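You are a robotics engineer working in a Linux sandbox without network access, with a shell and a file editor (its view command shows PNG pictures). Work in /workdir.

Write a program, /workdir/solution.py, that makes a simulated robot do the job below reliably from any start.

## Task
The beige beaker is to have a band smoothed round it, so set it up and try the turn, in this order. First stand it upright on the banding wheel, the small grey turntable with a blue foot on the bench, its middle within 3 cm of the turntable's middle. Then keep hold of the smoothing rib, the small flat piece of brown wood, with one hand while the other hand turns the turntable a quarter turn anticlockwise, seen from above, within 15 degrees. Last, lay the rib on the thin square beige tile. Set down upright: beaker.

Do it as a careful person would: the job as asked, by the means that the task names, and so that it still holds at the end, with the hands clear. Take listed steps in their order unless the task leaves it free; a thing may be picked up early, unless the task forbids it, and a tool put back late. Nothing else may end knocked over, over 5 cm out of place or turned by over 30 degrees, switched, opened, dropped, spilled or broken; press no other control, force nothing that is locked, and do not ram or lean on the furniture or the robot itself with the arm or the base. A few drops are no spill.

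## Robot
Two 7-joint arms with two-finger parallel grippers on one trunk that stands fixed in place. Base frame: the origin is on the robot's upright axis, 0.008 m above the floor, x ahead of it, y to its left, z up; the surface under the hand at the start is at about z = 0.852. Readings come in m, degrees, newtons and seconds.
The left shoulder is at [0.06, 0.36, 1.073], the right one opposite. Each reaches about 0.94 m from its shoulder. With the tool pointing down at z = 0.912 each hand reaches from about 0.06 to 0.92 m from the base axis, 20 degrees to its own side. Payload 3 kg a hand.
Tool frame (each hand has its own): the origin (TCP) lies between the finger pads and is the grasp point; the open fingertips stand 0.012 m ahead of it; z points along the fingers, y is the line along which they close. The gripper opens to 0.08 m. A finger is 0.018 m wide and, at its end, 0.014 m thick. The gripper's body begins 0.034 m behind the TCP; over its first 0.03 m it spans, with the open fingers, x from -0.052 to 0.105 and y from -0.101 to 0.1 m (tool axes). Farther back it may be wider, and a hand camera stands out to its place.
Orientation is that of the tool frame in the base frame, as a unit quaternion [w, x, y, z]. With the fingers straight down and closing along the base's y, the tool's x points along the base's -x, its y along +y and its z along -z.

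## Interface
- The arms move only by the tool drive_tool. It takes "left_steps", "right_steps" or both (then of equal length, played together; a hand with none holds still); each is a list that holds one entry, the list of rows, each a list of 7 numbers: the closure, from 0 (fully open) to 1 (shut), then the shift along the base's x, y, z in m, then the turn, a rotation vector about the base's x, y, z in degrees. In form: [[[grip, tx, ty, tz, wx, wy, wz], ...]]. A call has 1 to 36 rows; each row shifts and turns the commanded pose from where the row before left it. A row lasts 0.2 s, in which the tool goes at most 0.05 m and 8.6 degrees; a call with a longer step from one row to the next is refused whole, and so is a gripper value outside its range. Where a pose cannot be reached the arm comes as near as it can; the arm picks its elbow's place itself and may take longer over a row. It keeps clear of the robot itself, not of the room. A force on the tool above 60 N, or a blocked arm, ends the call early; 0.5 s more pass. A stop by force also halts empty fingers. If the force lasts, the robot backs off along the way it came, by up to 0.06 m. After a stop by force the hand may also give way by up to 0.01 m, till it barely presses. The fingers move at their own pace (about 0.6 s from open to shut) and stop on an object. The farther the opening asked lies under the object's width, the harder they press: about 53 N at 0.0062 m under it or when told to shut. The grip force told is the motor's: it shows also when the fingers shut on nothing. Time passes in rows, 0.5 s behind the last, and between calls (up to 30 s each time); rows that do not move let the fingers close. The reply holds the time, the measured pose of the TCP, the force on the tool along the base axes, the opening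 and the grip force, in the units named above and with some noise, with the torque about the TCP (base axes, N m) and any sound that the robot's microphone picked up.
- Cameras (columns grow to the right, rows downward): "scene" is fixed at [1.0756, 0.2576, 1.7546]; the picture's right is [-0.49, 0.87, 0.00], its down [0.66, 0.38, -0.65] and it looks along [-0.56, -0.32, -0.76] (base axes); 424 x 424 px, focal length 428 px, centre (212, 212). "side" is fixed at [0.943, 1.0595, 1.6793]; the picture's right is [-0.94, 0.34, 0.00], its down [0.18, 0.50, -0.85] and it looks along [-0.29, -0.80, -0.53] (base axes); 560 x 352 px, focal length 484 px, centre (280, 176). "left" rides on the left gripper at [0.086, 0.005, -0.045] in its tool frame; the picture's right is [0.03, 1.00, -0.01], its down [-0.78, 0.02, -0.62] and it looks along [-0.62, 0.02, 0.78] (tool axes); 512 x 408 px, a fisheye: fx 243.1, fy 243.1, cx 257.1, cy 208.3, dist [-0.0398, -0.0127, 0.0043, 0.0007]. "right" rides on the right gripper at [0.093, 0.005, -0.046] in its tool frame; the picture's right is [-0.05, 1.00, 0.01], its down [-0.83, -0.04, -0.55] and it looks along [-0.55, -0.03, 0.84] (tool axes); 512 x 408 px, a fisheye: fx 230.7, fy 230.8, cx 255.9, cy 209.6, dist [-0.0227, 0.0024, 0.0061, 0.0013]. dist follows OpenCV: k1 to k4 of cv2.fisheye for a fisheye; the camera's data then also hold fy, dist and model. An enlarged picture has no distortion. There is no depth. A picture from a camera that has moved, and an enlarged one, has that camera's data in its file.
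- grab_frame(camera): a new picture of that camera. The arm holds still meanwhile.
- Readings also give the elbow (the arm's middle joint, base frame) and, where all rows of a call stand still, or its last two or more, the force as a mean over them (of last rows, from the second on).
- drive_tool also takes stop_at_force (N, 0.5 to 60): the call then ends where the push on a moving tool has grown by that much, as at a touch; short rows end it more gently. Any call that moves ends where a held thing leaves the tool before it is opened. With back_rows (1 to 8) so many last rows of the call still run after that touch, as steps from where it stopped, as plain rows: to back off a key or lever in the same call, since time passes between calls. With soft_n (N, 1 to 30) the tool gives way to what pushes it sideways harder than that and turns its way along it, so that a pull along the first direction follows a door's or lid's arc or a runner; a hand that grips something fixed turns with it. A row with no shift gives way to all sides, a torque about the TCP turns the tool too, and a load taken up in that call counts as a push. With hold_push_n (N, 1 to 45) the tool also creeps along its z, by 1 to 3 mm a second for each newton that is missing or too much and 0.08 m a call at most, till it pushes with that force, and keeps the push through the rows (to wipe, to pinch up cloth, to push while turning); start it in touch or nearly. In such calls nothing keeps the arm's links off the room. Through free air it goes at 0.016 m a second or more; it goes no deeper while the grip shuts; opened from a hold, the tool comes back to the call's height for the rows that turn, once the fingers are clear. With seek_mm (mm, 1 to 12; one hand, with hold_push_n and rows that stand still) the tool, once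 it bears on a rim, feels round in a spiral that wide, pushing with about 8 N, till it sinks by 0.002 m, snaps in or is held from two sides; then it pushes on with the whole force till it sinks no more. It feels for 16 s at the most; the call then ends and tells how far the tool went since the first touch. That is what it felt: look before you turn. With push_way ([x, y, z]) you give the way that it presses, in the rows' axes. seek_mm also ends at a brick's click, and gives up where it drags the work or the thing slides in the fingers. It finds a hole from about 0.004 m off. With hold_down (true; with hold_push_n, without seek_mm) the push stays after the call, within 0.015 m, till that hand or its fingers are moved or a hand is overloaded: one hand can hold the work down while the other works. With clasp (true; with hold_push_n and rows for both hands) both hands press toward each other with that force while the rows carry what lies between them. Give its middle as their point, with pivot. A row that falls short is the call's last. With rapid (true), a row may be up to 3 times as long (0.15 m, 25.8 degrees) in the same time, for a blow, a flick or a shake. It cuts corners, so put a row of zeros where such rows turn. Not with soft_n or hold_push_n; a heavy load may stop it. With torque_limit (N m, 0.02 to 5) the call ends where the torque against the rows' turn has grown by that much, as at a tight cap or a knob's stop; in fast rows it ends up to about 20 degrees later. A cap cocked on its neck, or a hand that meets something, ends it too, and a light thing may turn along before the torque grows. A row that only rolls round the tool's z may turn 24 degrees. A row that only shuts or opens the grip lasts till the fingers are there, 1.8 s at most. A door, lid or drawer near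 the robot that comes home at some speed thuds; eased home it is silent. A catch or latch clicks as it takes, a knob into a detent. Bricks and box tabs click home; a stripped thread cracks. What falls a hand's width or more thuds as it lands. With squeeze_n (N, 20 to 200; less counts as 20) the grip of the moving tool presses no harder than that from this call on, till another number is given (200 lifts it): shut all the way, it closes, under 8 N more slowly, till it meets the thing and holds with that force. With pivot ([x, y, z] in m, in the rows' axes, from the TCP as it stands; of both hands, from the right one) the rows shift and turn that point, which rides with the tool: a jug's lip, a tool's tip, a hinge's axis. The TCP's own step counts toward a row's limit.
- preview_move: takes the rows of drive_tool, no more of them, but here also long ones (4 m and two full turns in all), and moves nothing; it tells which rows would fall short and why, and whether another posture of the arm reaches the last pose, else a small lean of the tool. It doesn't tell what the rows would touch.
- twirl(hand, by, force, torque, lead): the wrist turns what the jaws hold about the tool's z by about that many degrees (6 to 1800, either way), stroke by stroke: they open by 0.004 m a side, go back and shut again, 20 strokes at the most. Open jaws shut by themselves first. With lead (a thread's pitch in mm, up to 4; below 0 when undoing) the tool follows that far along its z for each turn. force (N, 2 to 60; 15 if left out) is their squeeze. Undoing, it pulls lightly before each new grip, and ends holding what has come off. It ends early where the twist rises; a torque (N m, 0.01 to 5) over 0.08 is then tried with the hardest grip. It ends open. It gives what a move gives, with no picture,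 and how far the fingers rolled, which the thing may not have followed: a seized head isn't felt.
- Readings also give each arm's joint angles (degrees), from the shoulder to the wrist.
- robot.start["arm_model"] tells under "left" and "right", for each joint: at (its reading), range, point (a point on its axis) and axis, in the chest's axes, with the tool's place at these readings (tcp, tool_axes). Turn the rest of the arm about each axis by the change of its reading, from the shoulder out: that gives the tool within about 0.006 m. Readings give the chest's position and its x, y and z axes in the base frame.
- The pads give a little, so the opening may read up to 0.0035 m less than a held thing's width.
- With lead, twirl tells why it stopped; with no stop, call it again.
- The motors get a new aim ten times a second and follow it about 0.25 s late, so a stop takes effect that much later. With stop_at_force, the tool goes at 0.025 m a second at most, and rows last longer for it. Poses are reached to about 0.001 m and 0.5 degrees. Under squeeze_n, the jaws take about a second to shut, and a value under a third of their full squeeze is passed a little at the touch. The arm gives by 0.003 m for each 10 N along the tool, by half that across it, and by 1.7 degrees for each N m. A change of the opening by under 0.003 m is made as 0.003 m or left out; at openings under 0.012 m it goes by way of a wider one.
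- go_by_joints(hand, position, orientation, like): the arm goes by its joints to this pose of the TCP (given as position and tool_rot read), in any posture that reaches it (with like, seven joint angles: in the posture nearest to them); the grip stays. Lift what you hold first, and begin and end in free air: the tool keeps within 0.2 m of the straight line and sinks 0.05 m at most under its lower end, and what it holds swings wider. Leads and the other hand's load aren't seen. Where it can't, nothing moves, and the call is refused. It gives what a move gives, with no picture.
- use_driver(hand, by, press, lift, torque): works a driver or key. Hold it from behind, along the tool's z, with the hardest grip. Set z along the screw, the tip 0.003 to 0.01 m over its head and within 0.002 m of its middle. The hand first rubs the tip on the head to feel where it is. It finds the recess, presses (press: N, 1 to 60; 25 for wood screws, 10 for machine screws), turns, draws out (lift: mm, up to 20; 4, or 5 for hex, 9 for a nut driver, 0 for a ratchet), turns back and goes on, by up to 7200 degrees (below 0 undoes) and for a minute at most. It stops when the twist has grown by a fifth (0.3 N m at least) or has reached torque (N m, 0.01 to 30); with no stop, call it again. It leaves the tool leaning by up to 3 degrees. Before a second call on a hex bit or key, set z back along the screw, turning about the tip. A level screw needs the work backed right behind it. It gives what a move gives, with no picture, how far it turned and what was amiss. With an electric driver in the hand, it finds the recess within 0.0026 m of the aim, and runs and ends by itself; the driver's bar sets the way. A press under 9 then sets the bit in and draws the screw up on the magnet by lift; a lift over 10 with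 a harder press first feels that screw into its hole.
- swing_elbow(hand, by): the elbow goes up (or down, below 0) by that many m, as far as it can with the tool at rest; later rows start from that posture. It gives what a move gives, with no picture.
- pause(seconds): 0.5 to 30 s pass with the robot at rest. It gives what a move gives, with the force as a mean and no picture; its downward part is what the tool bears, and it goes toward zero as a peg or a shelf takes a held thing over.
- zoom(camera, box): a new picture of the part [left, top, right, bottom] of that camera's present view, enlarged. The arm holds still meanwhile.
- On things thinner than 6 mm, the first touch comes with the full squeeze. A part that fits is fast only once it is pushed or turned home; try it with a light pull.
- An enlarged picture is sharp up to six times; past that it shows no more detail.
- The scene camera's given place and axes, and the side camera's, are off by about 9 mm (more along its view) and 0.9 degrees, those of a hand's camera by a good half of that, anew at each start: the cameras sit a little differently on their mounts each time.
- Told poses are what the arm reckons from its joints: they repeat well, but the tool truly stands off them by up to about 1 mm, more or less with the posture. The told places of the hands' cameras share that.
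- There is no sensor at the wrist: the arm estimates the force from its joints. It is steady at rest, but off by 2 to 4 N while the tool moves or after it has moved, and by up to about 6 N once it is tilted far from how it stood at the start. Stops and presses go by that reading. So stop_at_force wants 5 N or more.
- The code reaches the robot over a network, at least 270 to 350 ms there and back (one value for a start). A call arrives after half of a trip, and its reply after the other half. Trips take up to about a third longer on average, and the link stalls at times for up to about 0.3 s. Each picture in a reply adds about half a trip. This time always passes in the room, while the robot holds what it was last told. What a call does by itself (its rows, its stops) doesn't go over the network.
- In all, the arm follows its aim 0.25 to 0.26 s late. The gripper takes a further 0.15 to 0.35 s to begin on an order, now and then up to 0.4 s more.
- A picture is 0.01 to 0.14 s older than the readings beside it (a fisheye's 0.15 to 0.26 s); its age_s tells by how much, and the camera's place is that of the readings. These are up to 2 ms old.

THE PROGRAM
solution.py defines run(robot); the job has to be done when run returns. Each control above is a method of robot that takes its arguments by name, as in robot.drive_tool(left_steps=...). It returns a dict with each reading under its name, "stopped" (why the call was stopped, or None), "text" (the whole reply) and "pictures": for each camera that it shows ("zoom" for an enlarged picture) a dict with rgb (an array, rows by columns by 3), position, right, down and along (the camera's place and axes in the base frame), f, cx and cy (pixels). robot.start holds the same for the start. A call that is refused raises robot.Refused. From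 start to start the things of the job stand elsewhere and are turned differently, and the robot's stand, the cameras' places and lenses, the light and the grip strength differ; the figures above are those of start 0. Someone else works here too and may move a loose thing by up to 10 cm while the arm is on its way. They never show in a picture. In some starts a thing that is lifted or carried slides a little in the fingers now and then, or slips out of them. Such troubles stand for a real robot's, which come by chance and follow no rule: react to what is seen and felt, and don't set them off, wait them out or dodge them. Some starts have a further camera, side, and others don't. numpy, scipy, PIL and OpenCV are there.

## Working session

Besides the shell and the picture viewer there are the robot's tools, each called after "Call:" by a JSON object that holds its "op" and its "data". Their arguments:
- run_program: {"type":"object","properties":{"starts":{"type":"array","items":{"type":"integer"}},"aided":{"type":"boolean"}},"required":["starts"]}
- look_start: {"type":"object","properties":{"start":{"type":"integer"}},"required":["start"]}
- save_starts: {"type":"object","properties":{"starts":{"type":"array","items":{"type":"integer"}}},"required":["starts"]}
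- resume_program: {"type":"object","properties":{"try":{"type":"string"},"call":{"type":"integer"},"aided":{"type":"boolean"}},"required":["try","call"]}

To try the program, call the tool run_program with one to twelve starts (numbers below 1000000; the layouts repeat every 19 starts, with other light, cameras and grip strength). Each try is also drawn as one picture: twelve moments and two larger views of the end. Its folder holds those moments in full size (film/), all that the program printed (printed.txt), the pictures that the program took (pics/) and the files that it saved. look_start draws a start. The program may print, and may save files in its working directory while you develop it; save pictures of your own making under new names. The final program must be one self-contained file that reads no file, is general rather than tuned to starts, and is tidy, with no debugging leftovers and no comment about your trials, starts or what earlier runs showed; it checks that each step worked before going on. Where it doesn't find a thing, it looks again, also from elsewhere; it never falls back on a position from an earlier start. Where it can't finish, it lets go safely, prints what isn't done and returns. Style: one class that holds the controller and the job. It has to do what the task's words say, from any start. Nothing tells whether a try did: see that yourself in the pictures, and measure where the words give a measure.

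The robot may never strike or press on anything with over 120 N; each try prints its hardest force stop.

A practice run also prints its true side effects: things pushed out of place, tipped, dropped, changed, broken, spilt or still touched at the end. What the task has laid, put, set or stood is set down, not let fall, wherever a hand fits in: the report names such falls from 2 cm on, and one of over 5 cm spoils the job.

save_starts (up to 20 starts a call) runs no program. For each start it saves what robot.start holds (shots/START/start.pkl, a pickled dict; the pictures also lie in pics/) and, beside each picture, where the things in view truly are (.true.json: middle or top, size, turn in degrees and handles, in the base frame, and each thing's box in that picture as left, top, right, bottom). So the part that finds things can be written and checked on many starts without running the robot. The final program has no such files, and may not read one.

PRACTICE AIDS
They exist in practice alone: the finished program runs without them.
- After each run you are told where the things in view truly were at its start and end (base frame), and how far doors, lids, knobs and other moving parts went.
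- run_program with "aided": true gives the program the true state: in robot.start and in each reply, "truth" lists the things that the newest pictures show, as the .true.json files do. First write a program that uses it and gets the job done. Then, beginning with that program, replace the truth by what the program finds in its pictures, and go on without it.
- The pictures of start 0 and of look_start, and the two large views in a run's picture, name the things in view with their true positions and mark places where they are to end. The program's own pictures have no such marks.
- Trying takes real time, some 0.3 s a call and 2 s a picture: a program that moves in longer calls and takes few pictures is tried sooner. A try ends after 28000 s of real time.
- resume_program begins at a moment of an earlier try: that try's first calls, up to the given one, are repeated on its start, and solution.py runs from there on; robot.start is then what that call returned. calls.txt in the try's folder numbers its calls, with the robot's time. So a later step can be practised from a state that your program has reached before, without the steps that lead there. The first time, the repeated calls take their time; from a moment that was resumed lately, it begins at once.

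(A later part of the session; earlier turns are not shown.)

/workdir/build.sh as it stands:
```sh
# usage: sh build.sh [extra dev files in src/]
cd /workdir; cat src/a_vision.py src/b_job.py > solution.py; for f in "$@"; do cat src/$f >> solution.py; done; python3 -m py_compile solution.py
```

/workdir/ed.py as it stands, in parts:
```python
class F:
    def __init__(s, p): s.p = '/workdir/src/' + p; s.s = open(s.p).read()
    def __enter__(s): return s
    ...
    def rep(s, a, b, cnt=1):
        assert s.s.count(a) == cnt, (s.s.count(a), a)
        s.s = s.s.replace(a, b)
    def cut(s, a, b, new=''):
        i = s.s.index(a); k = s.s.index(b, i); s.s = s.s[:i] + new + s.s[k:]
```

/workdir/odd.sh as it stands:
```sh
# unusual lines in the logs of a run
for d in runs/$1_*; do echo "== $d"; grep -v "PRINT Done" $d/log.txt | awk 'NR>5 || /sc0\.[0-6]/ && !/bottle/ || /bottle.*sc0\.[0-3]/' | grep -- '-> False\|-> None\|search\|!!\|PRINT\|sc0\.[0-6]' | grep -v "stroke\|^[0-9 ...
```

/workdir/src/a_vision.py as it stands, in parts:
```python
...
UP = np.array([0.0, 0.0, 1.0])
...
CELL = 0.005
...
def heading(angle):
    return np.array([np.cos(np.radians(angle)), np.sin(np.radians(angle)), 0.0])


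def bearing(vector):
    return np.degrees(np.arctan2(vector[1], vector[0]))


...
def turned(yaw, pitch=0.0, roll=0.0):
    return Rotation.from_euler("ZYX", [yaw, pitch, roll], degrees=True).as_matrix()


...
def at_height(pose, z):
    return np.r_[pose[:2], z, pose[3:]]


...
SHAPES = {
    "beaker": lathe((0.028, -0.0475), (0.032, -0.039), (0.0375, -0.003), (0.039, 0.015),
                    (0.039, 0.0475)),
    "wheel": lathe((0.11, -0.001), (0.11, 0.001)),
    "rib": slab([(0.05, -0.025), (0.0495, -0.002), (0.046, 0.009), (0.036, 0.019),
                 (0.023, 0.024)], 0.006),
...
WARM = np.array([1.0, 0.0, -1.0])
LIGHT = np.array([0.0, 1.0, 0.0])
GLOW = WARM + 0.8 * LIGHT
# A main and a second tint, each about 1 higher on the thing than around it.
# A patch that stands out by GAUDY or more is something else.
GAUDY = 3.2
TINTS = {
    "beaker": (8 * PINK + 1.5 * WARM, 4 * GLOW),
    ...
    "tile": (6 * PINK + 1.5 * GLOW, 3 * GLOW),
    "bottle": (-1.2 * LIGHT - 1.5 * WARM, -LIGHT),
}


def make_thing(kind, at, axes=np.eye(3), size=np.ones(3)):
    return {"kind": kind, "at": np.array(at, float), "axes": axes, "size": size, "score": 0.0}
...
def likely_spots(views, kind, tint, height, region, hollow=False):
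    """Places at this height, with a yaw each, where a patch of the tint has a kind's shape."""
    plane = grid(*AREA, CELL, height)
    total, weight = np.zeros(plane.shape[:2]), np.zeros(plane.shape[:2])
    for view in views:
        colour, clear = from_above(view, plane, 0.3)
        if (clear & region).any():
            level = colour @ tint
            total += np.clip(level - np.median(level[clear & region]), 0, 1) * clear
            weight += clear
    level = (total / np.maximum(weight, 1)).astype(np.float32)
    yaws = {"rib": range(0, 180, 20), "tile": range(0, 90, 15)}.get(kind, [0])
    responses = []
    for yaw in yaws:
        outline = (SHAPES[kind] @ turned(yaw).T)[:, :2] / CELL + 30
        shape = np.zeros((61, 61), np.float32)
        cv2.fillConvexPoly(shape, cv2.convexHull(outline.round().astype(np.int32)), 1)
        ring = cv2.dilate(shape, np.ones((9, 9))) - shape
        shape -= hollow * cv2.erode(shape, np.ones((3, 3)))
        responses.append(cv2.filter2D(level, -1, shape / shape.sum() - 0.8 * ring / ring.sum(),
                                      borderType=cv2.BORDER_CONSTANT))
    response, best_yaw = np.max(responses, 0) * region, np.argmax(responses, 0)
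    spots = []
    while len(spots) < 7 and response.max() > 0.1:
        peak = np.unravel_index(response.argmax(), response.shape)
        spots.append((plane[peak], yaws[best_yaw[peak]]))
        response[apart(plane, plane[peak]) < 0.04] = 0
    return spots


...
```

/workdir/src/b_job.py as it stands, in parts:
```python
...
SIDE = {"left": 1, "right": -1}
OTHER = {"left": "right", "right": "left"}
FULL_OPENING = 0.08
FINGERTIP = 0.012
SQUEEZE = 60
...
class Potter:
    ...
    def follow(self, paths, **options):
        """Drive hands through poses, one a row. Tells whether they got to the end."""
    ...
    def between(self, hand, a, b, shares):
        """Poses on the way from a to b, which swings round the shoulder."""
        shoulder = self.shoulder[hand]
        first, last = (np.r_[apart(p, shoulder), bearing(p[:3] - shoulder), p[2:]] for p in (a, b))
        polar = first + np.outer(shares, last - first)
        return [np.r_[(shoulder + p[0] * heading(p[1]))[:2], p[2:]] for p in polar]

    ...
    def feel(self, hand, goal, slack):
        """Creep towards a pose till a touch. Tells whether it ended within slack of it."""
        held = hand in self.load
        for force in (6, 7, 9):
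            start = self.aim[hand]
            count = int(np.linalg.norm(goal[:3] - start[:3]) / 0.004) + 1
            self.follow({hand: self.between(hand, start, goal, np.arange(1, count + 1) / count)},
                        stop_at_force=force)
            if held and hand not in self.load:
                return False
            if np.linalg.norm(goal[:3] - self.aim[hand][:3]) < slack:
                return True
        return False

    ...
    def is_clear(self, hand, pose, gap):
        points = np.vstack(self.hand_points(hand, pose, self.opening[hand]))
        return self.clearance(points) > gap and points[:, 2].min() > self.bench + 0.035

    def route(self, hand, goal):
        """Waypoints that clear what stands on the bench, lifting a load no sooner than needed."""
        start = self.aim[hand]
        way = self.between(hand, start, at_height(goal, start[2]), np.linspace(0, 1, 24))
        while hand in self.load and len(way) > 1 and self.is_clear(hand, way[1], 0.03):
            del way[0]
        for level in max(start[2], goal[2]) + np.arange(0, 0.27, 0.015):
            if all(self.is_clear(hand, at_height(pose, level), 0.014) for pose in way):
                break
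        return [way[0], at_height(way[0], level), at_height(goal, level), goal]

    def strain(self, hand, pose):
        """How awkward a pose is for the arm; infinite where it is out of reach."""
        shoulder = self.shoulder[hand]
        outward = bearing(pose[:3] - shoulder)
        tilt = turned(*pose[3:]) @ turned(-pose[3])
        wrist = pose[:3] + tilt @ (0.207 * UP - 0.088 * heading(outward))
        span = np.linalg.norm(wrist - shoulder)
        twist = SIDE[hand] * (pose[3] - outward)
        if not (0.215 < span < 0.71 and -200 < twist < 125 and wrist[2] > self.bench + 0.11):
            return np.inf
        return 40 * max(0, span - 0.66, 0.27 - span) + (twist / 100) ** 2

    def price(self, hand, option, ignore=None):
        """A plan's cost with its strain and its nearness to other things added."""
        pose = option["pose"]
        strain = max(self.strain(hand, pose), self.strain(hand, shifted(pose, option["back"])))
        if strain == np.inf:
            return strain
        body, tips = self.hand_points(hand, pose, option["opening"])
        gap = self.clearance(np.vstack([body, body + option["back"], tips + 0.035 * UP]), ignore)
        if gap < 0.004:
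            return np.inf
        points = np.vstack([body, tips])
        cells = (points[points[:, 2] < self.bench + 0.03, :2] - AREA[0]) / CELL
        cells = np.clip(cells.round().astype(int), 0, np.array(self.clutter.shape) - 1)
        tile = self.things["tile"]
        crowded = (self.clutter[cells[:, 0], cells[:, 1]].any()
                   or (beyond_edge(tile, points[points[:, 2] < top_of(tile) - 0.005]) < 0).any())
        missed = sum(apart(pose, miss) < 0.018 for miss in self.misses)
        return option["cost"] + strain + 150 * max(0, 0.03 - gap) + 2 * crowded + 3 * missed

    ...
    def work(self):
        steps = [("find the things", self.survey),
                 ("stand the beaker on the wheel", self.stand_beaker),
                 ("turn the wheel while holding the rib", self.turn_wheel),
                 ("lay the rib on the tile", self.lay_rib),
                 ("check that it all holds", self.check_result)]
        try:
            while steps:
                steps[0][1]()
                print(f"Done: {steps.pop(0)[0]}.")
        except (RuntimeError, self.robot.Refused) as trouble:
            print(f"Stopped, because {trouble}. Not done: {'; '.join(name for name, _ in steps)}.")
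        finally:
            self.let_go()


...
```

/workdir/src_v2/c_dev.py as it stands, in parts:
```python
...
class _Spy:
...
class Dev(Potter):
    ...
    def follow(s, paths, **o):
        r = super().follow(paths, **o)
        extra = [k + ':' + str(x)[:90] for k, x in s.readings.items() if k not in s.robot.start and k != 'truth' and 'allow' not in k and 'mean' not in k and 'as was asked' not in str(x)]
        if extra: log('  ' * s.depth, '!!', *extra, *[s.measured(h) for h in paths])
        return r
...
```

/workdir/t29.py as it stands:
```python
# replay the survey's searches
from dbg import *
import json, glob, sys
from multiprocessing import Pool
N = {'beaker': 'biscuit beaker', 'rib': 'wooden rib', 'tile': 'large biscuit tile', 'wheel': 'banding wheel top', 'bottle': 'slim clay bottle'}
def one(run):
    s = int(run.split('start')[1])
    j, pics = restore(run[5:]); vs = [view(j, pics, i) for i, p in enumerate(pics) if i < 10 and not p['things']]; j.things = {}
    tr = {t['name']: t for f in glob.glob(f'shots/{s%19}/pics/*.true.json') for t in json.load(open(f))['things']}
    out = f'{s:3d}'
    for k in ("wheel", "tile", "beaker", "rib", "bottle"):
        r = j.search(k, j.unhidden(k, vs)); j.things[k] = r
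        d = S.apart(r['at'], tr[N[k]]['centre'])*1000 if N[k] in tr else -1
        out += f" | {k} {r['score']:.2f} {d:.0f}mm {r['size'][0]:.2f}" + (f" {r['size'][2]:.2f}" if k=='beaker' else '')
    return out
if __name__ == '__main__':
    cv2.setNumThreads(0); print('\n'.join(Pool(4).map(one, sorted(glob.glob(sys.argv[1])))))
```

View /tmp/m.png

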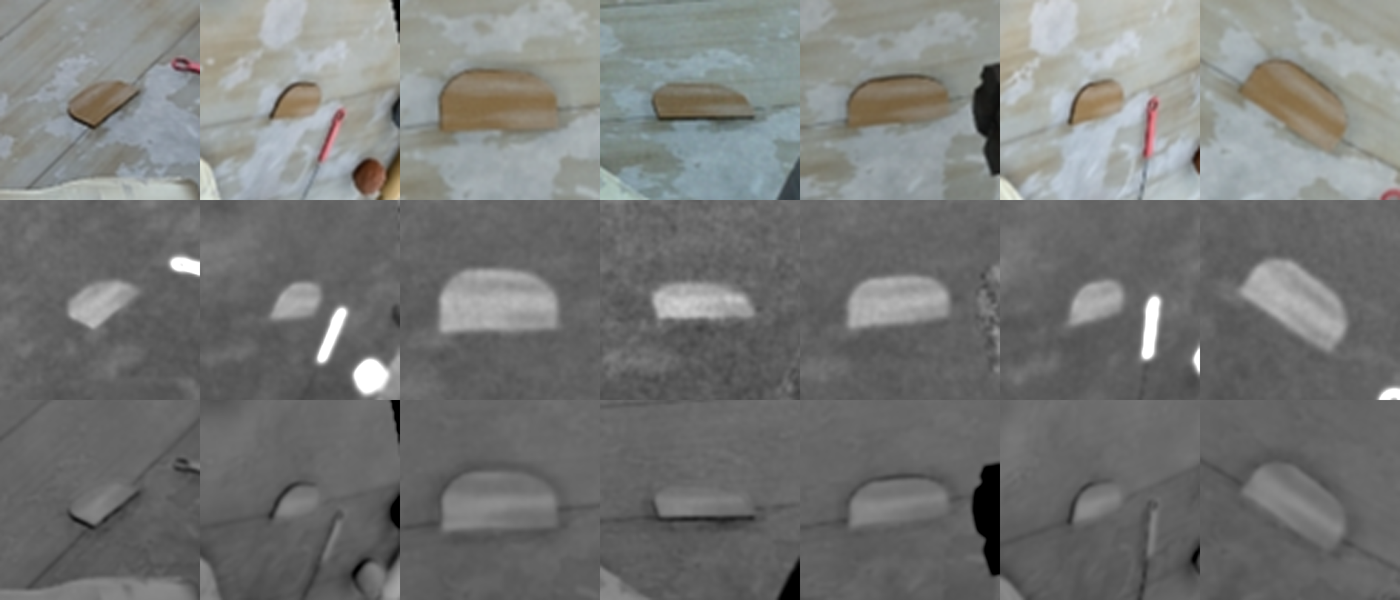

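```bash
cd /workdir && cp -r src src_v3 && cat > /tmp/e1.py <<'E'
import sys; sys.path.insert(0, '/workdir')
from ed import F
with F('a_vision.py') as f:
    f.rep("outline = (SHAPES[kind] @ turned(yaw).T)[:, :2] / CELL + 30", "outline = (SHAPES[kind] @ turned(yaw).T)[:, 1::-1] / CELL + 30")
    f.rep("len(spots) < 7 and", "len(spots) < 10 and")
    f.rep('''# A main and a second tint, each about 1 higher on the thing than around it.
# A patch that stands out by GAUDY or more is something else.
GAUDY = 3.2
TINTS = {''', '''# A main and a second tint, each about 1 higher on the thing than around it.
TINTS = {''')
    f.rep('''    "bottle": (-1.2 * LIGHT - 1.5 * WARM, -LIGHT),
}
''', '''    "bottle": (-1.2 * LIGHT - 1.5 * WARM, -LIGHT),
}
# A patch that stands out by this much in a thing's tint is something else.
GAUDY = 3.2
''')
with F('b_job.py') as f:
    f.cut("    def route(self, hand, goal):", "    def price(self", '''    def route(self, hand, goal):
        """Waypoints that clear what stands on the bench, lifting a load no sooner than needed."""
        start = self.aim[hand]
        way = self.between(hand, start, at_height(goal, start[2]), np.linspace(0, 1, 24))
        while hand in self.load and len(way) > 1 and self.is_clear(hand, way[1], 0.03):
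            del way[0]
        low, high = sorted((start[2], goal[2]))
        for level in np.arange(low, high + 0.27, 0.015):
            if all(self.is_clear(hand, at_height(pose, level), 0.014) for pose in way):
                break
        first, last = (at_height(pose, max(pose[2], level, min(high, self.ceiling(hand, pose))))
                       for pose in (way[0], goal))
        return [way[0], first, last, goal]

    def wrist(self, hand, pose):
        """The way from the shoulder to the wrist at a pose."""
        arm = pose[:3] - self.shoulder[hand]
        tilt = turned(*pose[3:]) @ turned(-pose[3])
        return arm + tilt @ (0.207 * UP - 0.088 * heading(bearing(arm)))

    def ceiling(self, hand, pose):
        """The height to which the arm can easily raise a pose."""
        x, y, z = self.wrist(hand, pose)
        return pose[2] - z + np.sqrt(max((ARM_SPAN - 0.02) ** 2 - x * x - y * y, 0))

    def strain(self, hand, pose):
        """How awkward a pose is for the arm; infinite where it is out of reach."""
        shoulder, wrist = self.shoulder[hand], self.wrist(hand, pose)
        span, height = np.linalg.norm(wrist), shoulder[2] + wrist[2] - self.bench
        twist = SIDE[hand] * (pose[3] - bearing(pose[:3] - shoulder))
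        if not (0.215 < span < ARM_SPAN and -200 < twist < 125 and height > 0.11):
            return np.inf
        return 40 * max(0, span - 0.66, 0.27 - span) + (twist / 100) ** 2

''')
    f.rep('''FULL_OPENING = 0.08
''', '''ARM_SPAN = 0.71
FULL_OPENING = 0.08
''')
    f.rep('''            count = int(np.linalg.norm(goal[:3] - start[:3]) / 0.004) + 1
            self.follow({hand: self.between(hand, start, goal, np.arange(1, count + 1) / count)},
                        stop_at_force=force)
''', '''            length = np.linalg.norm(goal[:3] - start[:3]) + 1e-6
            slow = min(slack + 0.004, length)
            to_go = np.r_[np.arange(0, slow, 0.0016), np.arange(slow, length, 0.004)][::-1]
            self.follow({hand: self.between(hand, start, goal, 1 - to_go / length)},
                        stop_at_force=force)
''')
    f.rep("        except (RuntimeError, self.robot.Refused) as trouble:", "        except Exception as trouble:")
E
python3 /tmp/e1.py && sh build.sh c_dev.py && time python3 t29.py 'runs/010_*' && python3 t29.py 'runs/009_*' && cat t26.py
```

```text
 43 | wheel 0.82 2mm 1.00 | tile 0.96 2mm 0.99 | beaker 0.87 1mm 1.01 1.01 | rib 0.90 2mm 0.98 | bottle 0.60 3mm 1.00
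 44 | wheel 0.90 2mm 1.00 | tile 0.88 1mm 0.99 | beaker 0.83 1mm 1.00 1.01 | rib 0.90 1mm 0.99 | bottle 0.32 -1mm 1.00
 45 | wheel 0.91 1mm 1.00 | tile 0.87 1mm 0.98 | beaker 0.81 2mm 1.00 1.01 | rib 0.89 2mm 0.99 | bottle 0.62 -1mm 1.00
 46 | wheel 0.94 2mm 1.01 | tile 0.88 1mm 0.99 | beaker 0.98 1mm 1.00 1.01 | rib 0.90 1mm 0.98 | bottle 0.50 -1mm 0.99
 47 | wheel 0.89 1mm 1.00 | tile 0.95 0mm 0.99 | beaker 0.89 1mm 1.01 1.01 | rib 0.92 1mm 0.99 | bottle 0.54 1mm 0.99
 48 | wheel 0.92 1mm 1.00 | tile 0.97 1mm 0.99 | beaker 0.80 1mm 1.02 1.01 | rib 0.96 1mm 0.98 | bottle 0.60 -1mm 0.99
 49 | wheel 0.83 3mm 1.01 | tile 0.91 1mm 0.99 | beaker 0.81 1mm 1.01 1.01 | rib 0.89 1mm 0.98 | bottle 0.62 -1mm 0.98
 50 | wheel 0.87 1mm 1.01 | tile 0.83 1mm 0.99 | beaker 0.84 1mm 1.00 1.01 | rib 0.90 1mm 0.99 | bottle 0.72 -1mm 0.98
 51 | wheel 0.76 4mm 1.01 | tile 0.83 2mm 0.98 | beaker 0.62 0mm 1.00 1.00 | rib 0.89 1mm 0.98 | bottle 0.55 1mm 0.98
 52 | wheel 0.88 1mm 1.01 | tile 0.88 1mm 0.99 | beaker 0.67 2mm 1.01 1.01 | rib 0.93 4mm 0.99 | bottle 0.28 -1mm 1.00
 53 | wheel 0.82 2mm 1.00 | tile 0.85 1mm 0.99 | beaker 0.86 2mm 1.02 1.01 | rib 0.91 2mm 0.99 | bottle 0.62 -1mm 0.99
 54 | wheel 0.80 1mm 1.00 | tile 0.82 1mm 0.99 | beaker 0.94 1mm 1.00 1.01 | rib 0.97 2mm 0.99 | bottle 0.61 -1mm 0.99
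 31 | wheel 0.91 1mm 1.00 | tile 0.85 2mm 0.99 | beaker 0.85 2mm 1.00 1.01 | rib 0.84 3mm 0.99 | bottle 0.58 -1mm 0.99
 32 | wheel 0.91 1mm 1.01 | tile 0.90 2mm 0.97 | beaker 0.76 1mm 1.01 1.01 | rib 0.91 1mm 0.98 | bottle 0.53 1mm 0.99
 33 | wheel 0.87 1mm 1.00 | tile 0.92 1mm 0.99 | beaker 0.89 1mm 1.01 1.01 | rib 0.90 2mm 1.00 | bottle 0.69 -1mm 0.99
 34 | wheel 0.94 1mm 1.00 | tile 0.84 1mm 0.99 | beaker 0.77 3mm 1.03 1.00 | rib 0.88 1mm 0.98 | bottle 0.64 -1mm 1.00
 35 | wheel 0.79 1mm 1.00 | tile 0.86 1mm 0.99 | beaker 0.94 1mm 1.00 1.01 | rib 0.85 1mm 0.99 | bottle 0.67 -1mm 0.99
 36 | wheel 0.80 2mm 1.00 | tile 0.88 2mm 0.99 | beaker 0.96 3mm 1.00 1.02 | rib 0.95 3mm 1.00 | bottle 0.60 -1mm 0.99
 37 | wheel 0.88 0mm 1.00 | tile 0.84 0mm 0.99 | beaker 0.86 0mm 1.00 1.01 | rib 0.90 1mm 0.99 | bottle 0.59 2mm 0.99
 38 | wheel 0.87 2mm 1.00 | tile 0.87 1mm 0.99 | beaker 0.99 1mm 1.00 1.01 | rib 0.92 0mm 0.99 | bottle 0.50 3mm 1.00
 39 | wheel 0.90 3mm 1.01 | tile 0.81 1mm 0.98 | beaker 0.88 1mm 1.01 1.01 | rib 0.89 1mm 0.98 | bottle 0.51 1mm 0.99
 40 | wheel 0.86 1mm 1.00 | tile 0.89 0mm 0.99 | beaker 0.90 0mm 1.01 1.01 | rib 0.94 2mm 0.99 | bottle 0.59 2mm 1.00
 41 | wheel 0.93 1mm 1.00 | tile 0.91 1mm 0.99 | beaker 0.84 2mm 1.02 1.00 | rib 0.95 1mm 1.00 | bottle 0.67 1mm 0.99
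 42 | wheel 0.74 2mm 1.01 | tile 0.76 1mm 0.98 | beaker 0.83 1mm 1.01 1.01 | rib 0.85 1mm 0.99 | bottle 0.62 1mm 0.98
# replay all logged searches of aided runs with the present code
from dbg import *
import re, glob, time, sys
from multiprocessing import Pool
N = {'beaker': 'biscuit beaker', 'rib': 'wooden rib', 'tile': 'large biscuit tile', 'wheel': 'banding wheel top'}
def one(run):
    j, pics = restore(run[5:]); out=[]; n=0
    for line in open(run + '/log.txt'):
        m = re.search(r'search (\w+) 0.18.* sc([\d.]+)> p([\d,]+)', line)
        if not m: continue
        ix = list(map(int, m[3].split(',')))
        if len(ix) > 4: continue
        for noside in (0, 1):
            vs = [view(j, pics, i) for i in ix]; vs = [v for v in vs if not (noside and v['camera']=='side')]
            t = time.time(); r = j.search(m[1], j.unhidden(m[1], vs), 0.18); e = pics[ix[-1]]['truth'].get(N[m[1]])
            s = f"sc{r['score']:.2f} d={np.round((r['at']-e['centre'])*1000).astype(int)} lean {S.lean_of(r):.0f}/{e.get('tilt')}"
            if noside: out[-1] += ' | ' + s
            else: out.append(f"{run[5:]} {m[1]} {m[3]} was {m[2]} {time.time()-t:.1f}s " + s)
        n += 1
        if n >= 6: break
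    return out
if __name__ == '__main__':
    cv2.setNumThreads(0)
    for o in Pool(4).map(one, sorted(glob.glob(sys.argv[1]))): print('\n'.join(o))
real	1m20.494s
user	2m38.891s
sys	0m0.528s
```

```bash
cd /workdir && cat > src/e_noside.py <<'E'

# ======== hide the side camera (development only)
_init = _Spy.__init__
def _init2(s, r):
    _init(s, r)
    s.start = dict(r.start, pictures={k: v for k, v in r.start['pictures'].items() if k != 'side'})
_Spy.__init__ = _init2
E
sed -i "s/'as was asked' not in str(x)\]/'as was asked' not in str(x) and 'so far' not in k]/" src/c_dev.py
sh build.sh c_dev.py e_noside.py
```

```text
(no output)
```

Call:
{"op": "run_program", "data": {"starts": [62,64,65,68,69,70,71,72,73,74,75,76]}}

```text
start 62: the program ran to its end; ended at 224 s after 97 calls; force stops 0; side effects: none; picture: runs/012_start62/film.png
truly, at the start (base frame, m): biscuit beaker middle [0.354, -0.108, 0.913], turned -173.0 degrees; banding wheel top [0.785, -0.228, 0.929], turned -100.0 degrees; wooden rib middle [0.359, 0.335, 0.868], turned -159.0 degrees; banding wheel top middle [0.785, -0.228, 0.921], turned to -0.0 degrees (shut 0.0, open 360.0); large biscuit tile middle [0.62, -0.163, 0.871], turned -5.0 degrees; slim clay bottle middle [0.886, 0.331, 0.995]; wooden paddle middle [0.807, 0.102, 0.873], turned 19.0 degrees; banding wheel middle [0.785, -0.228, 0.886], turned -100.0 degrees
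truly, at the end (base frame, m): biscuit beaker middle [0.785, -0.228, 0.977], turned -129.0 degrees; banding wheel top [0.785, -0.228, 0.929], turned -10.0 degrees; wooden rib middle [0.619, -0.16, 0.88], turned 150.0 degrees; banding wheel top middle [0.785, -0.228, 0.921], turned to 89.6 degrees (shut 0.0, open 360.0); large biscuit tile middle [0.622, -0.164, 0.871], turned -4.0 degrees
truly, parts that move: banding wheel top turns from 0 (shut) to 360 (open) degrees: -0 at the start, -0.1 to 90.5 on the way, 89.6 at the end; tile drawer slides from 0 (shut) to 320 (open) mm: 62.2 at the start, 62.2 to 62.2 on the way, 62.2 at the end; stamp drawer slides from 0 (shut) to 320 (open) mm: 0 at the start, 0 to 0 on the way, 0 at the end

start 64: the program ran to its end; ended at 152 s after 59 calls; force stops 0; side effects: none; picture: runs/012_start64/film.png
truly, at the start (base frame, m): biscuit beaker middle [0.366, 0.125, 0.9], turned -8.0 degrees; banding wheel top [0.794, -0.105, 0.915], turned -80.0 degrees; wooden rib middle [0.511, 0.145, 0.855], turned -130.0 degrees; banding wheel top middle [0.794, -0.105, 0.908], turned to -0.0 degrees (shut 0.0, open 360.0); large biscuit tile middle [0.726, 0.091, 0.858], turned 83.0 degrees; banding wheel middle [0.794, -0.105, 0.873], turned -80.0 degrees
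truly, at the end (base frame, m): biscuit beaker middle [0.792, -0.108, 0.963], turned 101.0 degrees; banding wheel top [0.794, -0.105, 0.915], turned 11.0 degrees; wooden rib middle [0.728, 0.09, 0.866], turned 136.0 degrees; banding wheel top middle [0.794, -0.105, 0.908], turned to 91.0 degrees (shut 0.0, open 360.0); large biscuit tile middle [0.726, 0.091, 0.858], turned 83.0 degrees
truly, parts that move: banding wheel top turns from 0 (shut) to 360 (open) degrees: -0 at the start, -0 to 92.4 on the way, 91 at the end; tile drawer slides from 0 (shut) to 320 (open) mm: 0 at the start, 0 to 0 on the way, 0 at the end

start 65: the program ran to its end; ended at 164 s after 69 calls; force stops 0; side effects: none; picture: runs/012_start65/film.png
truly, at the start (base frame, m): biscuit beaker middle [0.447, -0.173, 0.913], turned 147.0 degrees; banding wheel top [0.812, -0.159, 0.928], turned -83.0 degrees; wooden rib middle [0.516, 0.427, 0.868], turned -26.0 degrees; banding wheel top middle [0.812, -0.159, 0.921], turned to -0.0 degrees (shut 0.0, open 360.0); large biscuit tile middle [0.464, 0.082, 0.871], turned 9.0 degrees; banding wheel middle [0.812, -0.159, 0.886], turned -83.0 degrees; wooden paddle middle [0.724, 0.152, 0.873], turned 22.0 degrees; slim clay bottle middle [0.856, 0.427, 0.995]
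truly, at the end (base frame, m): biscuit beaker middle [0.81, -0.16, 0.976], turned -77.0 degrees; banding wheel top [0.812, -0.159, 0.928], turned 8.0 degrees; wooden rib middle [0.464, 0.08, 0.879], turned -30.0 degrees; banding wheel top middle [0.812, -0.159, 0.921], turned to 91.0 degrees (shut 0.0, open 360.0); large biscuit tile middle [0.464, 0.082, 0.871], turned 9.0 degrees
truly, parts that move: banding wheel top turns from 0 (shut) to 360 (open) degrees: -0 at the start, -1 to 91.9 on the way, 91 at the end; tile drawer slides from 0 (shut) to 320 (open) mm: 0 at the start, 0 to 0 on the way, 0 at the end; stamp drawer slides from 0 (shut) to 320 (open) mm: 0 at the start, 0 to 0 on the way, 0 at the end

start 68: the program ran to its end; ended at 146 s after 58 calls; force stops 0; side effects: none; picture: runs/012_start68/film.png
truly, at the start (base frame, m): biscuit beaker middle [0.397, 0.125, 0.905], turned -129.0 degrees; banding wheel top [0.823, -0.209, 0.92], turned -81.0 degrees; wooden rib middle [0.643, 0.343, 0.86], turned 89.0 degrees; banding wheel top middle [0.823, -0.209, 0.912], turned to -0.0 degrees (shut 0.0, open 360.0); large biscuit tile middle [0.629, -0.174, 0.862], turned -79.0 degrees; wooden paddle middle [0.717, 0.153, 0.864], turned 41.0 degrees; slim clay bottle middle [0.892, 0.359, 0.986]
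truly, at the end (base frame, m): biscuit beaker middle [0.819, -0.211, 0.968], turned -19.0 degrees; banding wheel top [0.823, -0.209, 0.92], turned 12.0 degrees; wooden rib middle [0.628, -0.174, 0.871], turned 135.0 degrees; banding wheel top middle [0.823, -0.209, 0.912], turned to 92.9 degrees (shut 0.0, open 360.0); large biscuit tile middle [0.63, -0.174, 0.862], turned -79.0 degrees; grey clay ball middle [0.667, 0.687, 0.887]
truly, parts that move: banding wheel top turns from 0 (shut) to 360 (open) degrees: -0 at the start, -0 to 93 on the way, 92.9 at the end; tile drawer slides from 0 (shut) to 320 (open) mm: 0 at the start, 0 to 0 on the way, 0 at the end; stamp drawer slides from 0 (shut) to 320 (open) mm: 31.5 at the start, 31.5 to 31.5 on the way, 31.5 at the end

start 69: the program ran to its end; ended at 151 s after 58 calls; force stops 0; side effects: none; picture: runs/012_start69/film.png
truly, at the start (base frame, m): biscuit beaker middle [0.52, -0.101, 0.907], turned 4.0 degrees; banding wheel top [0.822, -0.275, 0.923], turned -94.0 degrees; wooden rib middle [0.497, 0.265, 0.863], turned -110.0 degrees; banding wheel top middle [0.822, -0.275, 0.915], turned to -0.0 degrees (shut 0.0, open 360.0); large biscuit tile middle [0.655, -0.177, 0.865], turned 93.0 degrees; wooden paddle middle [0.781, 0.082, 0.867], turned -77.0 degrees; banding wheel middle [0.822, -0.275, 0.881], turned -94.0 degrees
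truly, at the end (base frame, m): biscuit beaker middle [0.82, -0.276, 0.971], turned 123.0 degrees; banding wheel top [0.822, -0.275, 0.923], turned -5.0 degrees; wooden rib middle [0.648, -0.169, 0.874], turned 136.0 degrees; banding wheel top middle [0.822, -0.275, 0.915], turned to 89.3 degrees (shut 0.0, open 360.0); large biscuit tile middle [0.656, -0.178, 0.865], turned 93.0 degrees
truly, parts that move: banding wheel top turns from 0 (shut) to 360 (open) degrees: -0 at the start, -0.3 to 90.1 on the way, 89.3 at the end

start 70: the program ran to its end; ended at 193 s after 79 calls; force stops 0; side effects: none; picture: runs/012_start70/film.png
truly, at the start (base frame, m): biscuit beaker middle [0.386, 0.133, 0.907], turned -65.0 degrees; banding wheel top [0.786, -0.24, 0.922], turned -99.0 degrees; wooden rib middle [0.52, 0.209, 0.862], turned -121.0 degrees; banding wheel top middle [0.786, -0.24, 0.915], turned to -0.0 degrees (shut 0.0, open 360.0); large biscuit tile middle [0.8, -0.079, 0.865], turned 169.0 degrees; wooden paddle middle [0.727, 0.136, 0.867], turned 9.0 degrees; slim clay bottle middle [0.885, 0.322, 0.989]; banding wheel middle [0.786, -0.24, 0.88], turned -99.0 degrees
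truly, at the end (base frame, m): biscuit beaker middle [0.785, -0.24, 0.97], turned -3.0 degrees; banding wheel top [0.786, -0.24, 0.922], turned -8.0 degrees; wooden rib middle [0.794, -0.071, 0.873], turned 121.0 degrees; banding wheel top middle [0.786, -0.24, 0.915], turned to 90.5 degrees (shut 0.0, open 360.0); large biscuit tile middle [0.8, -0.079, 0.865], turned 169.0 degrees
truly, parts that move: banding wheel top turns from 0 (shut) to 360 (open) degrees: -0 at the start, -0 to 90.7 on the way, 90.5 at the end; tile drawer slides from 0 (shut) to 320 (open) mm: 38.2 at the start, 38.2 to 38.2 on the way, 38.2 at the end; stamp drawer slides from 0 (shut) to 320 (open) mm: 0 at the start, 0 to 0 on the way, 0 at the end

start 71: the program ran to its end; ended at 381 s after 171 calls; force stops 0; side effects: none; picture: runs/012_start71/film.png
truly, at the start (base frame, m): biscuit beaker middle [0.338, -0.218, 0.907], turned -109.0 degrees; banding wheel top [0.743, -0.318, 0.923], turned -88.0 degrees; wooden rib middle [0.387, 0.197, 0.862], turned 21.0 degrees; banding wheel top middle [0.743, -0.318, 0.915], turned to -0.0 degrees (shut 0.0, open 360.0); large biscuit tile middle [0.534, -0.257, 0.865], turned -108.0 degrees; wooden paddle middle [0.751, 0.01, 0.867], turned -28.0 degrees
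truly, at the end (base frame, m): biscuit beaker middle [0.74, -0.317, 0.97], turned -1.0 degrees; banding wheel top [0.743, -0.318, 0.923], turned 4.0 degrees; wooden rib middle [0.535, -0.258, 0.873], turned -60.0 degrees; banding wheel top middle [0.743, -0.318, 0.915], turned to 92.1 degrees (shut 0.0, open 360.0); large biscuit tile middle [0.534, -0.257, 0.865], turned -108.0 degrees; grey clay ball middle [0.706, 0.586, 0.889]
truly, parts that move: banding wheel top turns from 0 (shut) to 360 (open) degrees: -0 at the start, -0 to 92.3 on the way, 92.1 at the end; tile drawer slides from 0 (shut) to 320 (open) mm: 27.6 at the start, 27.6 to 27.6 on the way, 27.6 at the end; stamp drawer slides from 0 (shut) to 320 (open) mm: 0 at the start, 0 to 0 on the way, 0 at the end
Stopped, because the rib could not be picked up. Not done: check that it all holds.

start 72: the program ran to its end; ended at 155 s after 59 calls; force stops 0; side effects: none; picture: runs/012_start72/film.png
truly, at the start (base frame, m): biscuit beaker middle [0.283, -0.11, 0.908], turned -33.0 degrees; banding wheel top [0.72, -0.185, 0.923], turned -80.0 degrees; wooden rib middle [0.464, 0.178, 0.863], turned -151.0 degrees; banding wheel top middle [0.72, -0.185, 0.916], turned to -0.0 degrees (shut 0.0, open 360.0); large biscuit tile middle [0.585, -0.029, 0.866], turned -91.0 degrees; wooden paddle middle [0.704, 0.116, 0.868], turned 3.0 degrees; banding wheel middle [0.72, -0.185, 0.881], turned -80.0 degrees; tile drawer middle [0.43, 0.018, 0.729], slid to 0.0 (shut 0.0, open 0.32); round throwing sponge middle [0.875, 0.0, 0.874]
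truly, at the end (base frame, m): biscuit beaker middle [0.719, -0.183, 0.971], turned 13.0 degrees; banding wheel top [0.72, -0.185, 0.923], turned 11.0 degrees; wooden rib middle [0.587, -0.03, 0.874], turned 151.0 degrees; banding wheel top middle [0.72, -0.185, 0.916], turned to 91.4 degrees (shut 0.0, open 360.0); large biscuit tile middle [0.585, -0.029, 0.866], turned -91.0 degrees
truly, parts that move: banding wheel top turns from 0 (shut) to 360 (open) degrees: -0 at the start, -0.1 to 91.5 on the way, 91.4 at the end; tile drawer slides from 0 (shut) to 320 (open) mm: 0 at the start, 0 to 0 on the way, 0 at the end; stamp drawer slides from 0 (shut) to 320 (open) mm: 0 at the start, 0 to 0 on the way, 0 at the end

start 73: the program ran to its end; ended at 146 s after 62 calls; force stops 0; side effects: none; picture: runs/012_start73/film.png
truly, at the start (base frame, m): biscuit beaker middle [0.634, -0.196, 0.908], turned 31.0 degrees; banding wheel top [0.816, -0.173, 0.924], turned -86.0 degrees; wooden rib middle [0.484, 0.363, 0.863], turned 58.0 degrees; banding wheel top middle [0.816, -0.173, 0.916], turned to -0.0 degrees (shut 0.0, open 360.0); large biscuit tile middle [0.52, 0.009, 0.866], turned 94.0 degrees; banding wheel middle [0.816, -0.173, 0.881], turned -86.0 degrees; wooden paddle middle [0.806, 0.127, 0.868], turned -70.0 degrees
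truly, at the end (base frame, m): biscuit beaker middle [0.814, -0.174, 0.972], turned -179.0 degrees; banding wheel top [0.816, -0.173, 0.924], turned 5.0 degrees; wooden rib middle [0.522, 0.008, 0.874], turned -30.0 degrees; banding wheel top middle [0.816, -0.173, 0.916], turned to 90.8 degrees (shut 0.0, open 360.0); large biscuit tile middle [0.52, 0.009, 0.866], turned 94.0 degrees; grey clay ball middle [0.678, 0.721, 0.89]
truly, parts that move: banding wheel top turns from 0 (shut) to 360 (open) degrees: -0 at the start, -0.1 to 91.6 on the way, 90.8 at the end; stamp drawer slides from 0 (shut) to 320 (open) mm: 58 at the start, 58 to 58 on the way, 58 at the end

start 74: the program ran to its end; ended at 165 s after 71 calls; force stops 0; side effects: none; picture: runs/012_start74/film.png
truly, at the start (base frame, m): biscuit beaker middle [0.467, -0.261, 0.907], turned -76.0 degrees; banding wheel top [0.818, -0.28, 0.923], turned -79.0 degrees; wooden rib middle [0.429, 0.224, 0.862], turned -21.0 degrees; banding wheel top middle [0.818, -0.28, 0.915], turned to -0.0 degrees (shut 0.0, open 360.0); large biscuit tile middle [0.548, -0.036, 0.865], turned -42.0 degrees
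truly, at the end (base frame, m): biscuit beaker middle [0.817, -0.281, 0.97], turned 45.0 degrees; banding wheel top [0.818, -0.28, 0.923], turned 13.0 degrees; wooden rib middle [0.544, -0.031, 0.873], turned -44.0 degrees; banding wheel top middle [0.818, -0.28, 0.915], turned to 91.2 degrees (shut 0.0, open 360.0); large biscuit tile middle [0.548, -0.036, 0.865], turned -42.0 degrees
truly, parts that move: banding wheel top turns from 0 (shut) to 360 (open) degrees: -0 at the start, -0 to 91.7 on the way, 91.2 at the end; tile drawer slides from 0 (shut) to 320 (open) mm: 0 at the start, 0 to 0 on the way, 0 at the end; stamp drawer slides from 0 (shut) to 320 (open) mm: 0 at the start, 0 to 0 on the way, 0 at the end
The rib has left the left hand.

start 75: the program ran to its end; ended at 157 s after 63 calls; force stops 0; side effects: none; picture: runs/012_start75/film.png
truly, at the start (base frame, m): biscuit beaker middle [0.518, -0.114, 0.909], turned -9.0 degrees; banding wheel top [0.73, -0.145, 0.925], turned -96.0 degrees; wooden rib middle [0.345, 0.18, 0.865], turned -139.0 degrees; banding wheel top middle [0.73, -0.145, 0.917], turned to -0.0 degrees (shut 0.0, open 360.0); large biscuit tile middle [0.469, 0.041, 0.867], turned 168.0 degrees; wooden paddle middle [0.647, 0.205, 0.869], turned -30.0 degrees; banding wheel middle [0.73, -0.145, 0.883], turned -96.0 degrees
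truly, at the end (base frame, m): biscuit beaker middle [0.731, -0.143, 0.973], turned 82.0 degrees; banding wheel top [0.73, -0.145, 0.925], turned -6.0 degrees; wooden rib middle [0.47, 0.043, 0.876], turned 136.0 degrees; banding wheel top middle [0.73, -0.145, 0.917], turned to 90.8 degrees (shut 0.0, open 360.0); large biscuit tile middle [0.469, 0.041, 0.867], turned 168.0 degrees; grey clay ball middle [0.639, 0.777, 0.892]
truly, parts that move: banding wheel top turns from 0 (shut) to 360 (open) degrees: -0 at the start, -0 to 91.3 on the way, 90.8 at the end

start 76: the program ran to its end; ended at 150 s after 58 calls; force stops 0; side effects: none; picture: runs/012_start76/film.png
truly, at the start (base frame, m): biscuit beaker middle [0.429, -0.266, 0.9], turned 168.0 degrees; banding wheel top [0.787, -0.196, 0.915], turned -73.0 degrees; wooden rib middle [0.584, 0.334, 0.855], turned 127.0 degrees; banding wheel top middle [0.787, -0.196, 0.908], turned to -0.0 degrees (shut 0.0, open 360.0); large biscuit tile middle [0.441, 0.023, 0.857], turned 103.0 degrees; wooden paddle middle [0.703, 0.112, 0.859], turned -28.0 degrees
truly, at the end (base frame, m): biscuit beaker middle [0.785, -0.195, 0.963], turned -90.0 degrees; banding wheel top [0.787, -0.196, 0.915], turned 15.0 degrees; wooden rib middle [0.44, 0.024, 0.866], turned 136.0 degrees; banding wheel top middle [0.787, -0.196, 0.908], turned to 88.7 degrees (shut 0.0, open 360.0); large biscuit tile middle [0.441, 0.023, 0.857], turned 103.0 degrees; grey clay ball middle [0.619, 0.699, 0.882]
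truly, parts that move: banding wheel top turns from 0 (shut) to 360 (open) degrees: -0 at the start, -0 to 90.6 on the way, 88.7 at the end; tile drawer slides from 0 (shut) to 320 (open) mm: 0 at the start, 0 to 0 on the way, 0 at the end
```

```bash
cd /workdir && sh odd.sh 012 150 12
```

```text
== runs/012_start62
33  confirm beaker -> False <beaker [0.353, -0.108, 0.914] yaw10 lean0 s1.01 sc0.88> p9 
33  search beaker 0.1800 -> <beaker [0.368, -0.162, 0.914] yaw-4 lean0 s0.99 sc0.93> p9,10 
135  confirm rib -> True <rib [0.609, -0.163, 0.88] yaw165 lean0 s1.02 sc0.65> p19 
153 confirm rib -> False <rib [0.609, -0.163, 0.88] yaw165 lean0 s1.02 sc0.65> p21 
153 search rib 0.1800 -> <rib [0.609, -0.127, 0.869] yaw175 lean0 s1.00 sc0.76> p21,22 
153 confirm tile -> False <tile [0.622, -0.163, 0.872] yaw-5 lean0 s0.99 sc1.00> p21 
153 search tile 0.1800 -> <tile [0.53, -0.188, 0.872] yaw59 lean0 s1.00 sc0.03> p21,23 
153 search tile inf -> <tile [0.621, -0.164, 0.872] yaw85 lean0 s0.99 sc0.56> p21,23 
159 search tile 0.1800 -> <tile [0.622, -0.163, 0.872] yaw-5 lean0 s0.99 sc0.00> p24,25 
159 search tile inf -> <tile [0.622, -0.164, 0.872] yaw85 lean0 s0.99 sc0.56> p24,25 
163 search tile 0.1800 -> <tile [0.621, -0.164, 0.872] yaw-4 lean0 s0.99 sc0.86> p26,27 
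176  confirm rib -> False <rib [0.609, -0.127, 0.869] yaw175 lean0 s1.00 sc0.76> p28 
== runs/012_start64
== runs/012_start65
140 confirm beaker -> False <beaker [0.81, -0.158, 0.973] yaw41 lean0 s0.98 sc1.00> p19 
140 search beaker 0.1800 -> <beaker [0.656, -0.041, 0.899] yaw79 lean85 s1.00 sc0.25> p19,20 
140 search beaker inf -> <beaker [0.445, 0.127, 0.91] yaw178 lean85 s1.01 sc0.65> p19,20 
146 search beaker 0.1800 -> <beaker [0.657, -0.046, 0.899] yaw84 lean85 s1.00 sc0.20> p21,22 
146 search beaker inf -> <beaker [0.45, 0.079, 0.899] yaw-2 lean85 s0.99 sc0.41> p21,22 
150 search beaker 0.1800 -> <beaker [0.824, -0.162, 0.96] yaw-8 lean85 s1.00 sc0.44> p23,24 
150 search beaker inf -> <beaker [0.824, -0.162, 0.96] yaw-8 lean85 s1.00 sc0.44> p23,24 
158 search beaker 0.1800 -> <beaker [0.809, -0.157, 0.973] yaw-3 lean0 s0.99 sc0.90> p25,26 
== runs/012_start68
== runs/012_start69
== runs/012_start70
36  confirm beaker -> False <beaker [0.386, 0.133, 0.907] yaw11 lean0 s1.00 sc0.88> p9 
36  search beaker 0.1800 -> <beaker [0.39, 0.207, 0.907] yaw-1 lean0 s1.00 sc0.77> p9,10 
125  choose left -> None
     !! right hand out of reach, approached as far as the arm can:row 4 (row 4: the arm is stretched; short by 0.016 m and 0.0 degrees) [0.793 -0.075 
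== runs/012_start71
72  confirm rib -> False <rib [0.385, 0.197, 0.863] yaw21 lean0 s0.99 sc0.85> p12 
72  search rib 0.1800 -> <rib [0.428, 0.249, 0.863] yaw21 lean0 s1.00 sc0.57> p12,13 
72  search rib inf -> <rib [0.705, -0.28, 0.925] yaw-32 lean0 s1.00 sc0.54> p12,13 
79  search rib 0.1800 -> <rib [0.448, 0.273, 0.863] yaw21 lean0 s1.00 sc0.59> p14,15 
79  search rib inf -> <rib [0.448, 0.273, 0.863] yaw21 lean0 s1.00 sc0.59> p14,15 
83  search rib 0.1800 -> <rib [0.447, 0.273, 0.863] yaw21 lean0 s1.00 sc0.59> p16,17 
165 confirm rib -> False <rib [0.535, -0.256, 0.874] yaw-60 lean0 s0.99 sc0.85> p25 
165 search rib 0.1800 -> <rib [0.502, -0.237, 0.874] yaw-59 lean0 s1.02 sc0.94> p25,26 
165 confirm tile -> False <tile [0.534, -0.256, 0.865] yaw72 lean0 s0.99 sc1.00> p25 
165 search tile 0.1800 -> <tile [0.498, -0.236, 0.865] yaw72 lean0 s1.01 sc0.87> p25,27 
176  confirm rib -> False <rib [0.502, -0.237, 0.874] yaw-59 lean0 s1.02 sc0.94> p28 
176  search rib 0.1800 -> <rib [0.535, -0.257, 0.874] yaw-60 lean0 s1.02 sc0.59> p28,29 
== runs/012_start72
12 search beaker -> <beaker [0.281, -0.11, 0.908] yaw-15 lean0 s1.02 sc0.67> p0,1,2,3,4,5,6,7,8 
== runs/012_start73
32  confirm beaker -> False <beaker [0.634, -0.195, 0.908] yaw20 lean0 s1.00 sc0.97> p9 
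32  search beaker 0.1800 -> <beaker [0.562, -0.242, 0.909] yaw9 lean0 s0.99 sc0.88> p9,10 
91  confirm wheel -> True <wheel [0.82, -0.172, 0.922] yaw-29 lean0 s1.00 sc0.69> p16 
== runs/012_start74
PRINT The rib has left the left hand.
   !! stopped in row 4 (left hand):the held thing left the tool; the commanded pose is now the measured one [0.428 0.225 0.915 -22 -0 -0]
84 search rib 0.1800 -> <rib [0.425, 0.227, 0.863] yaw-22 lean0 s1.00 sc0.93> p13,14 
== runs/012_start75
34  confirm beaker -> False <beaker [0.517, -0.114, 0.907] yaw-3 lean0 s1.00 sc0.94> p9 
34  search beaker 0.1800 -> <beaker [0.528, -0.187, 0.908] yaw6 lean0 s1.00 sc0.88> p9,10 
== runs/012_start76
```

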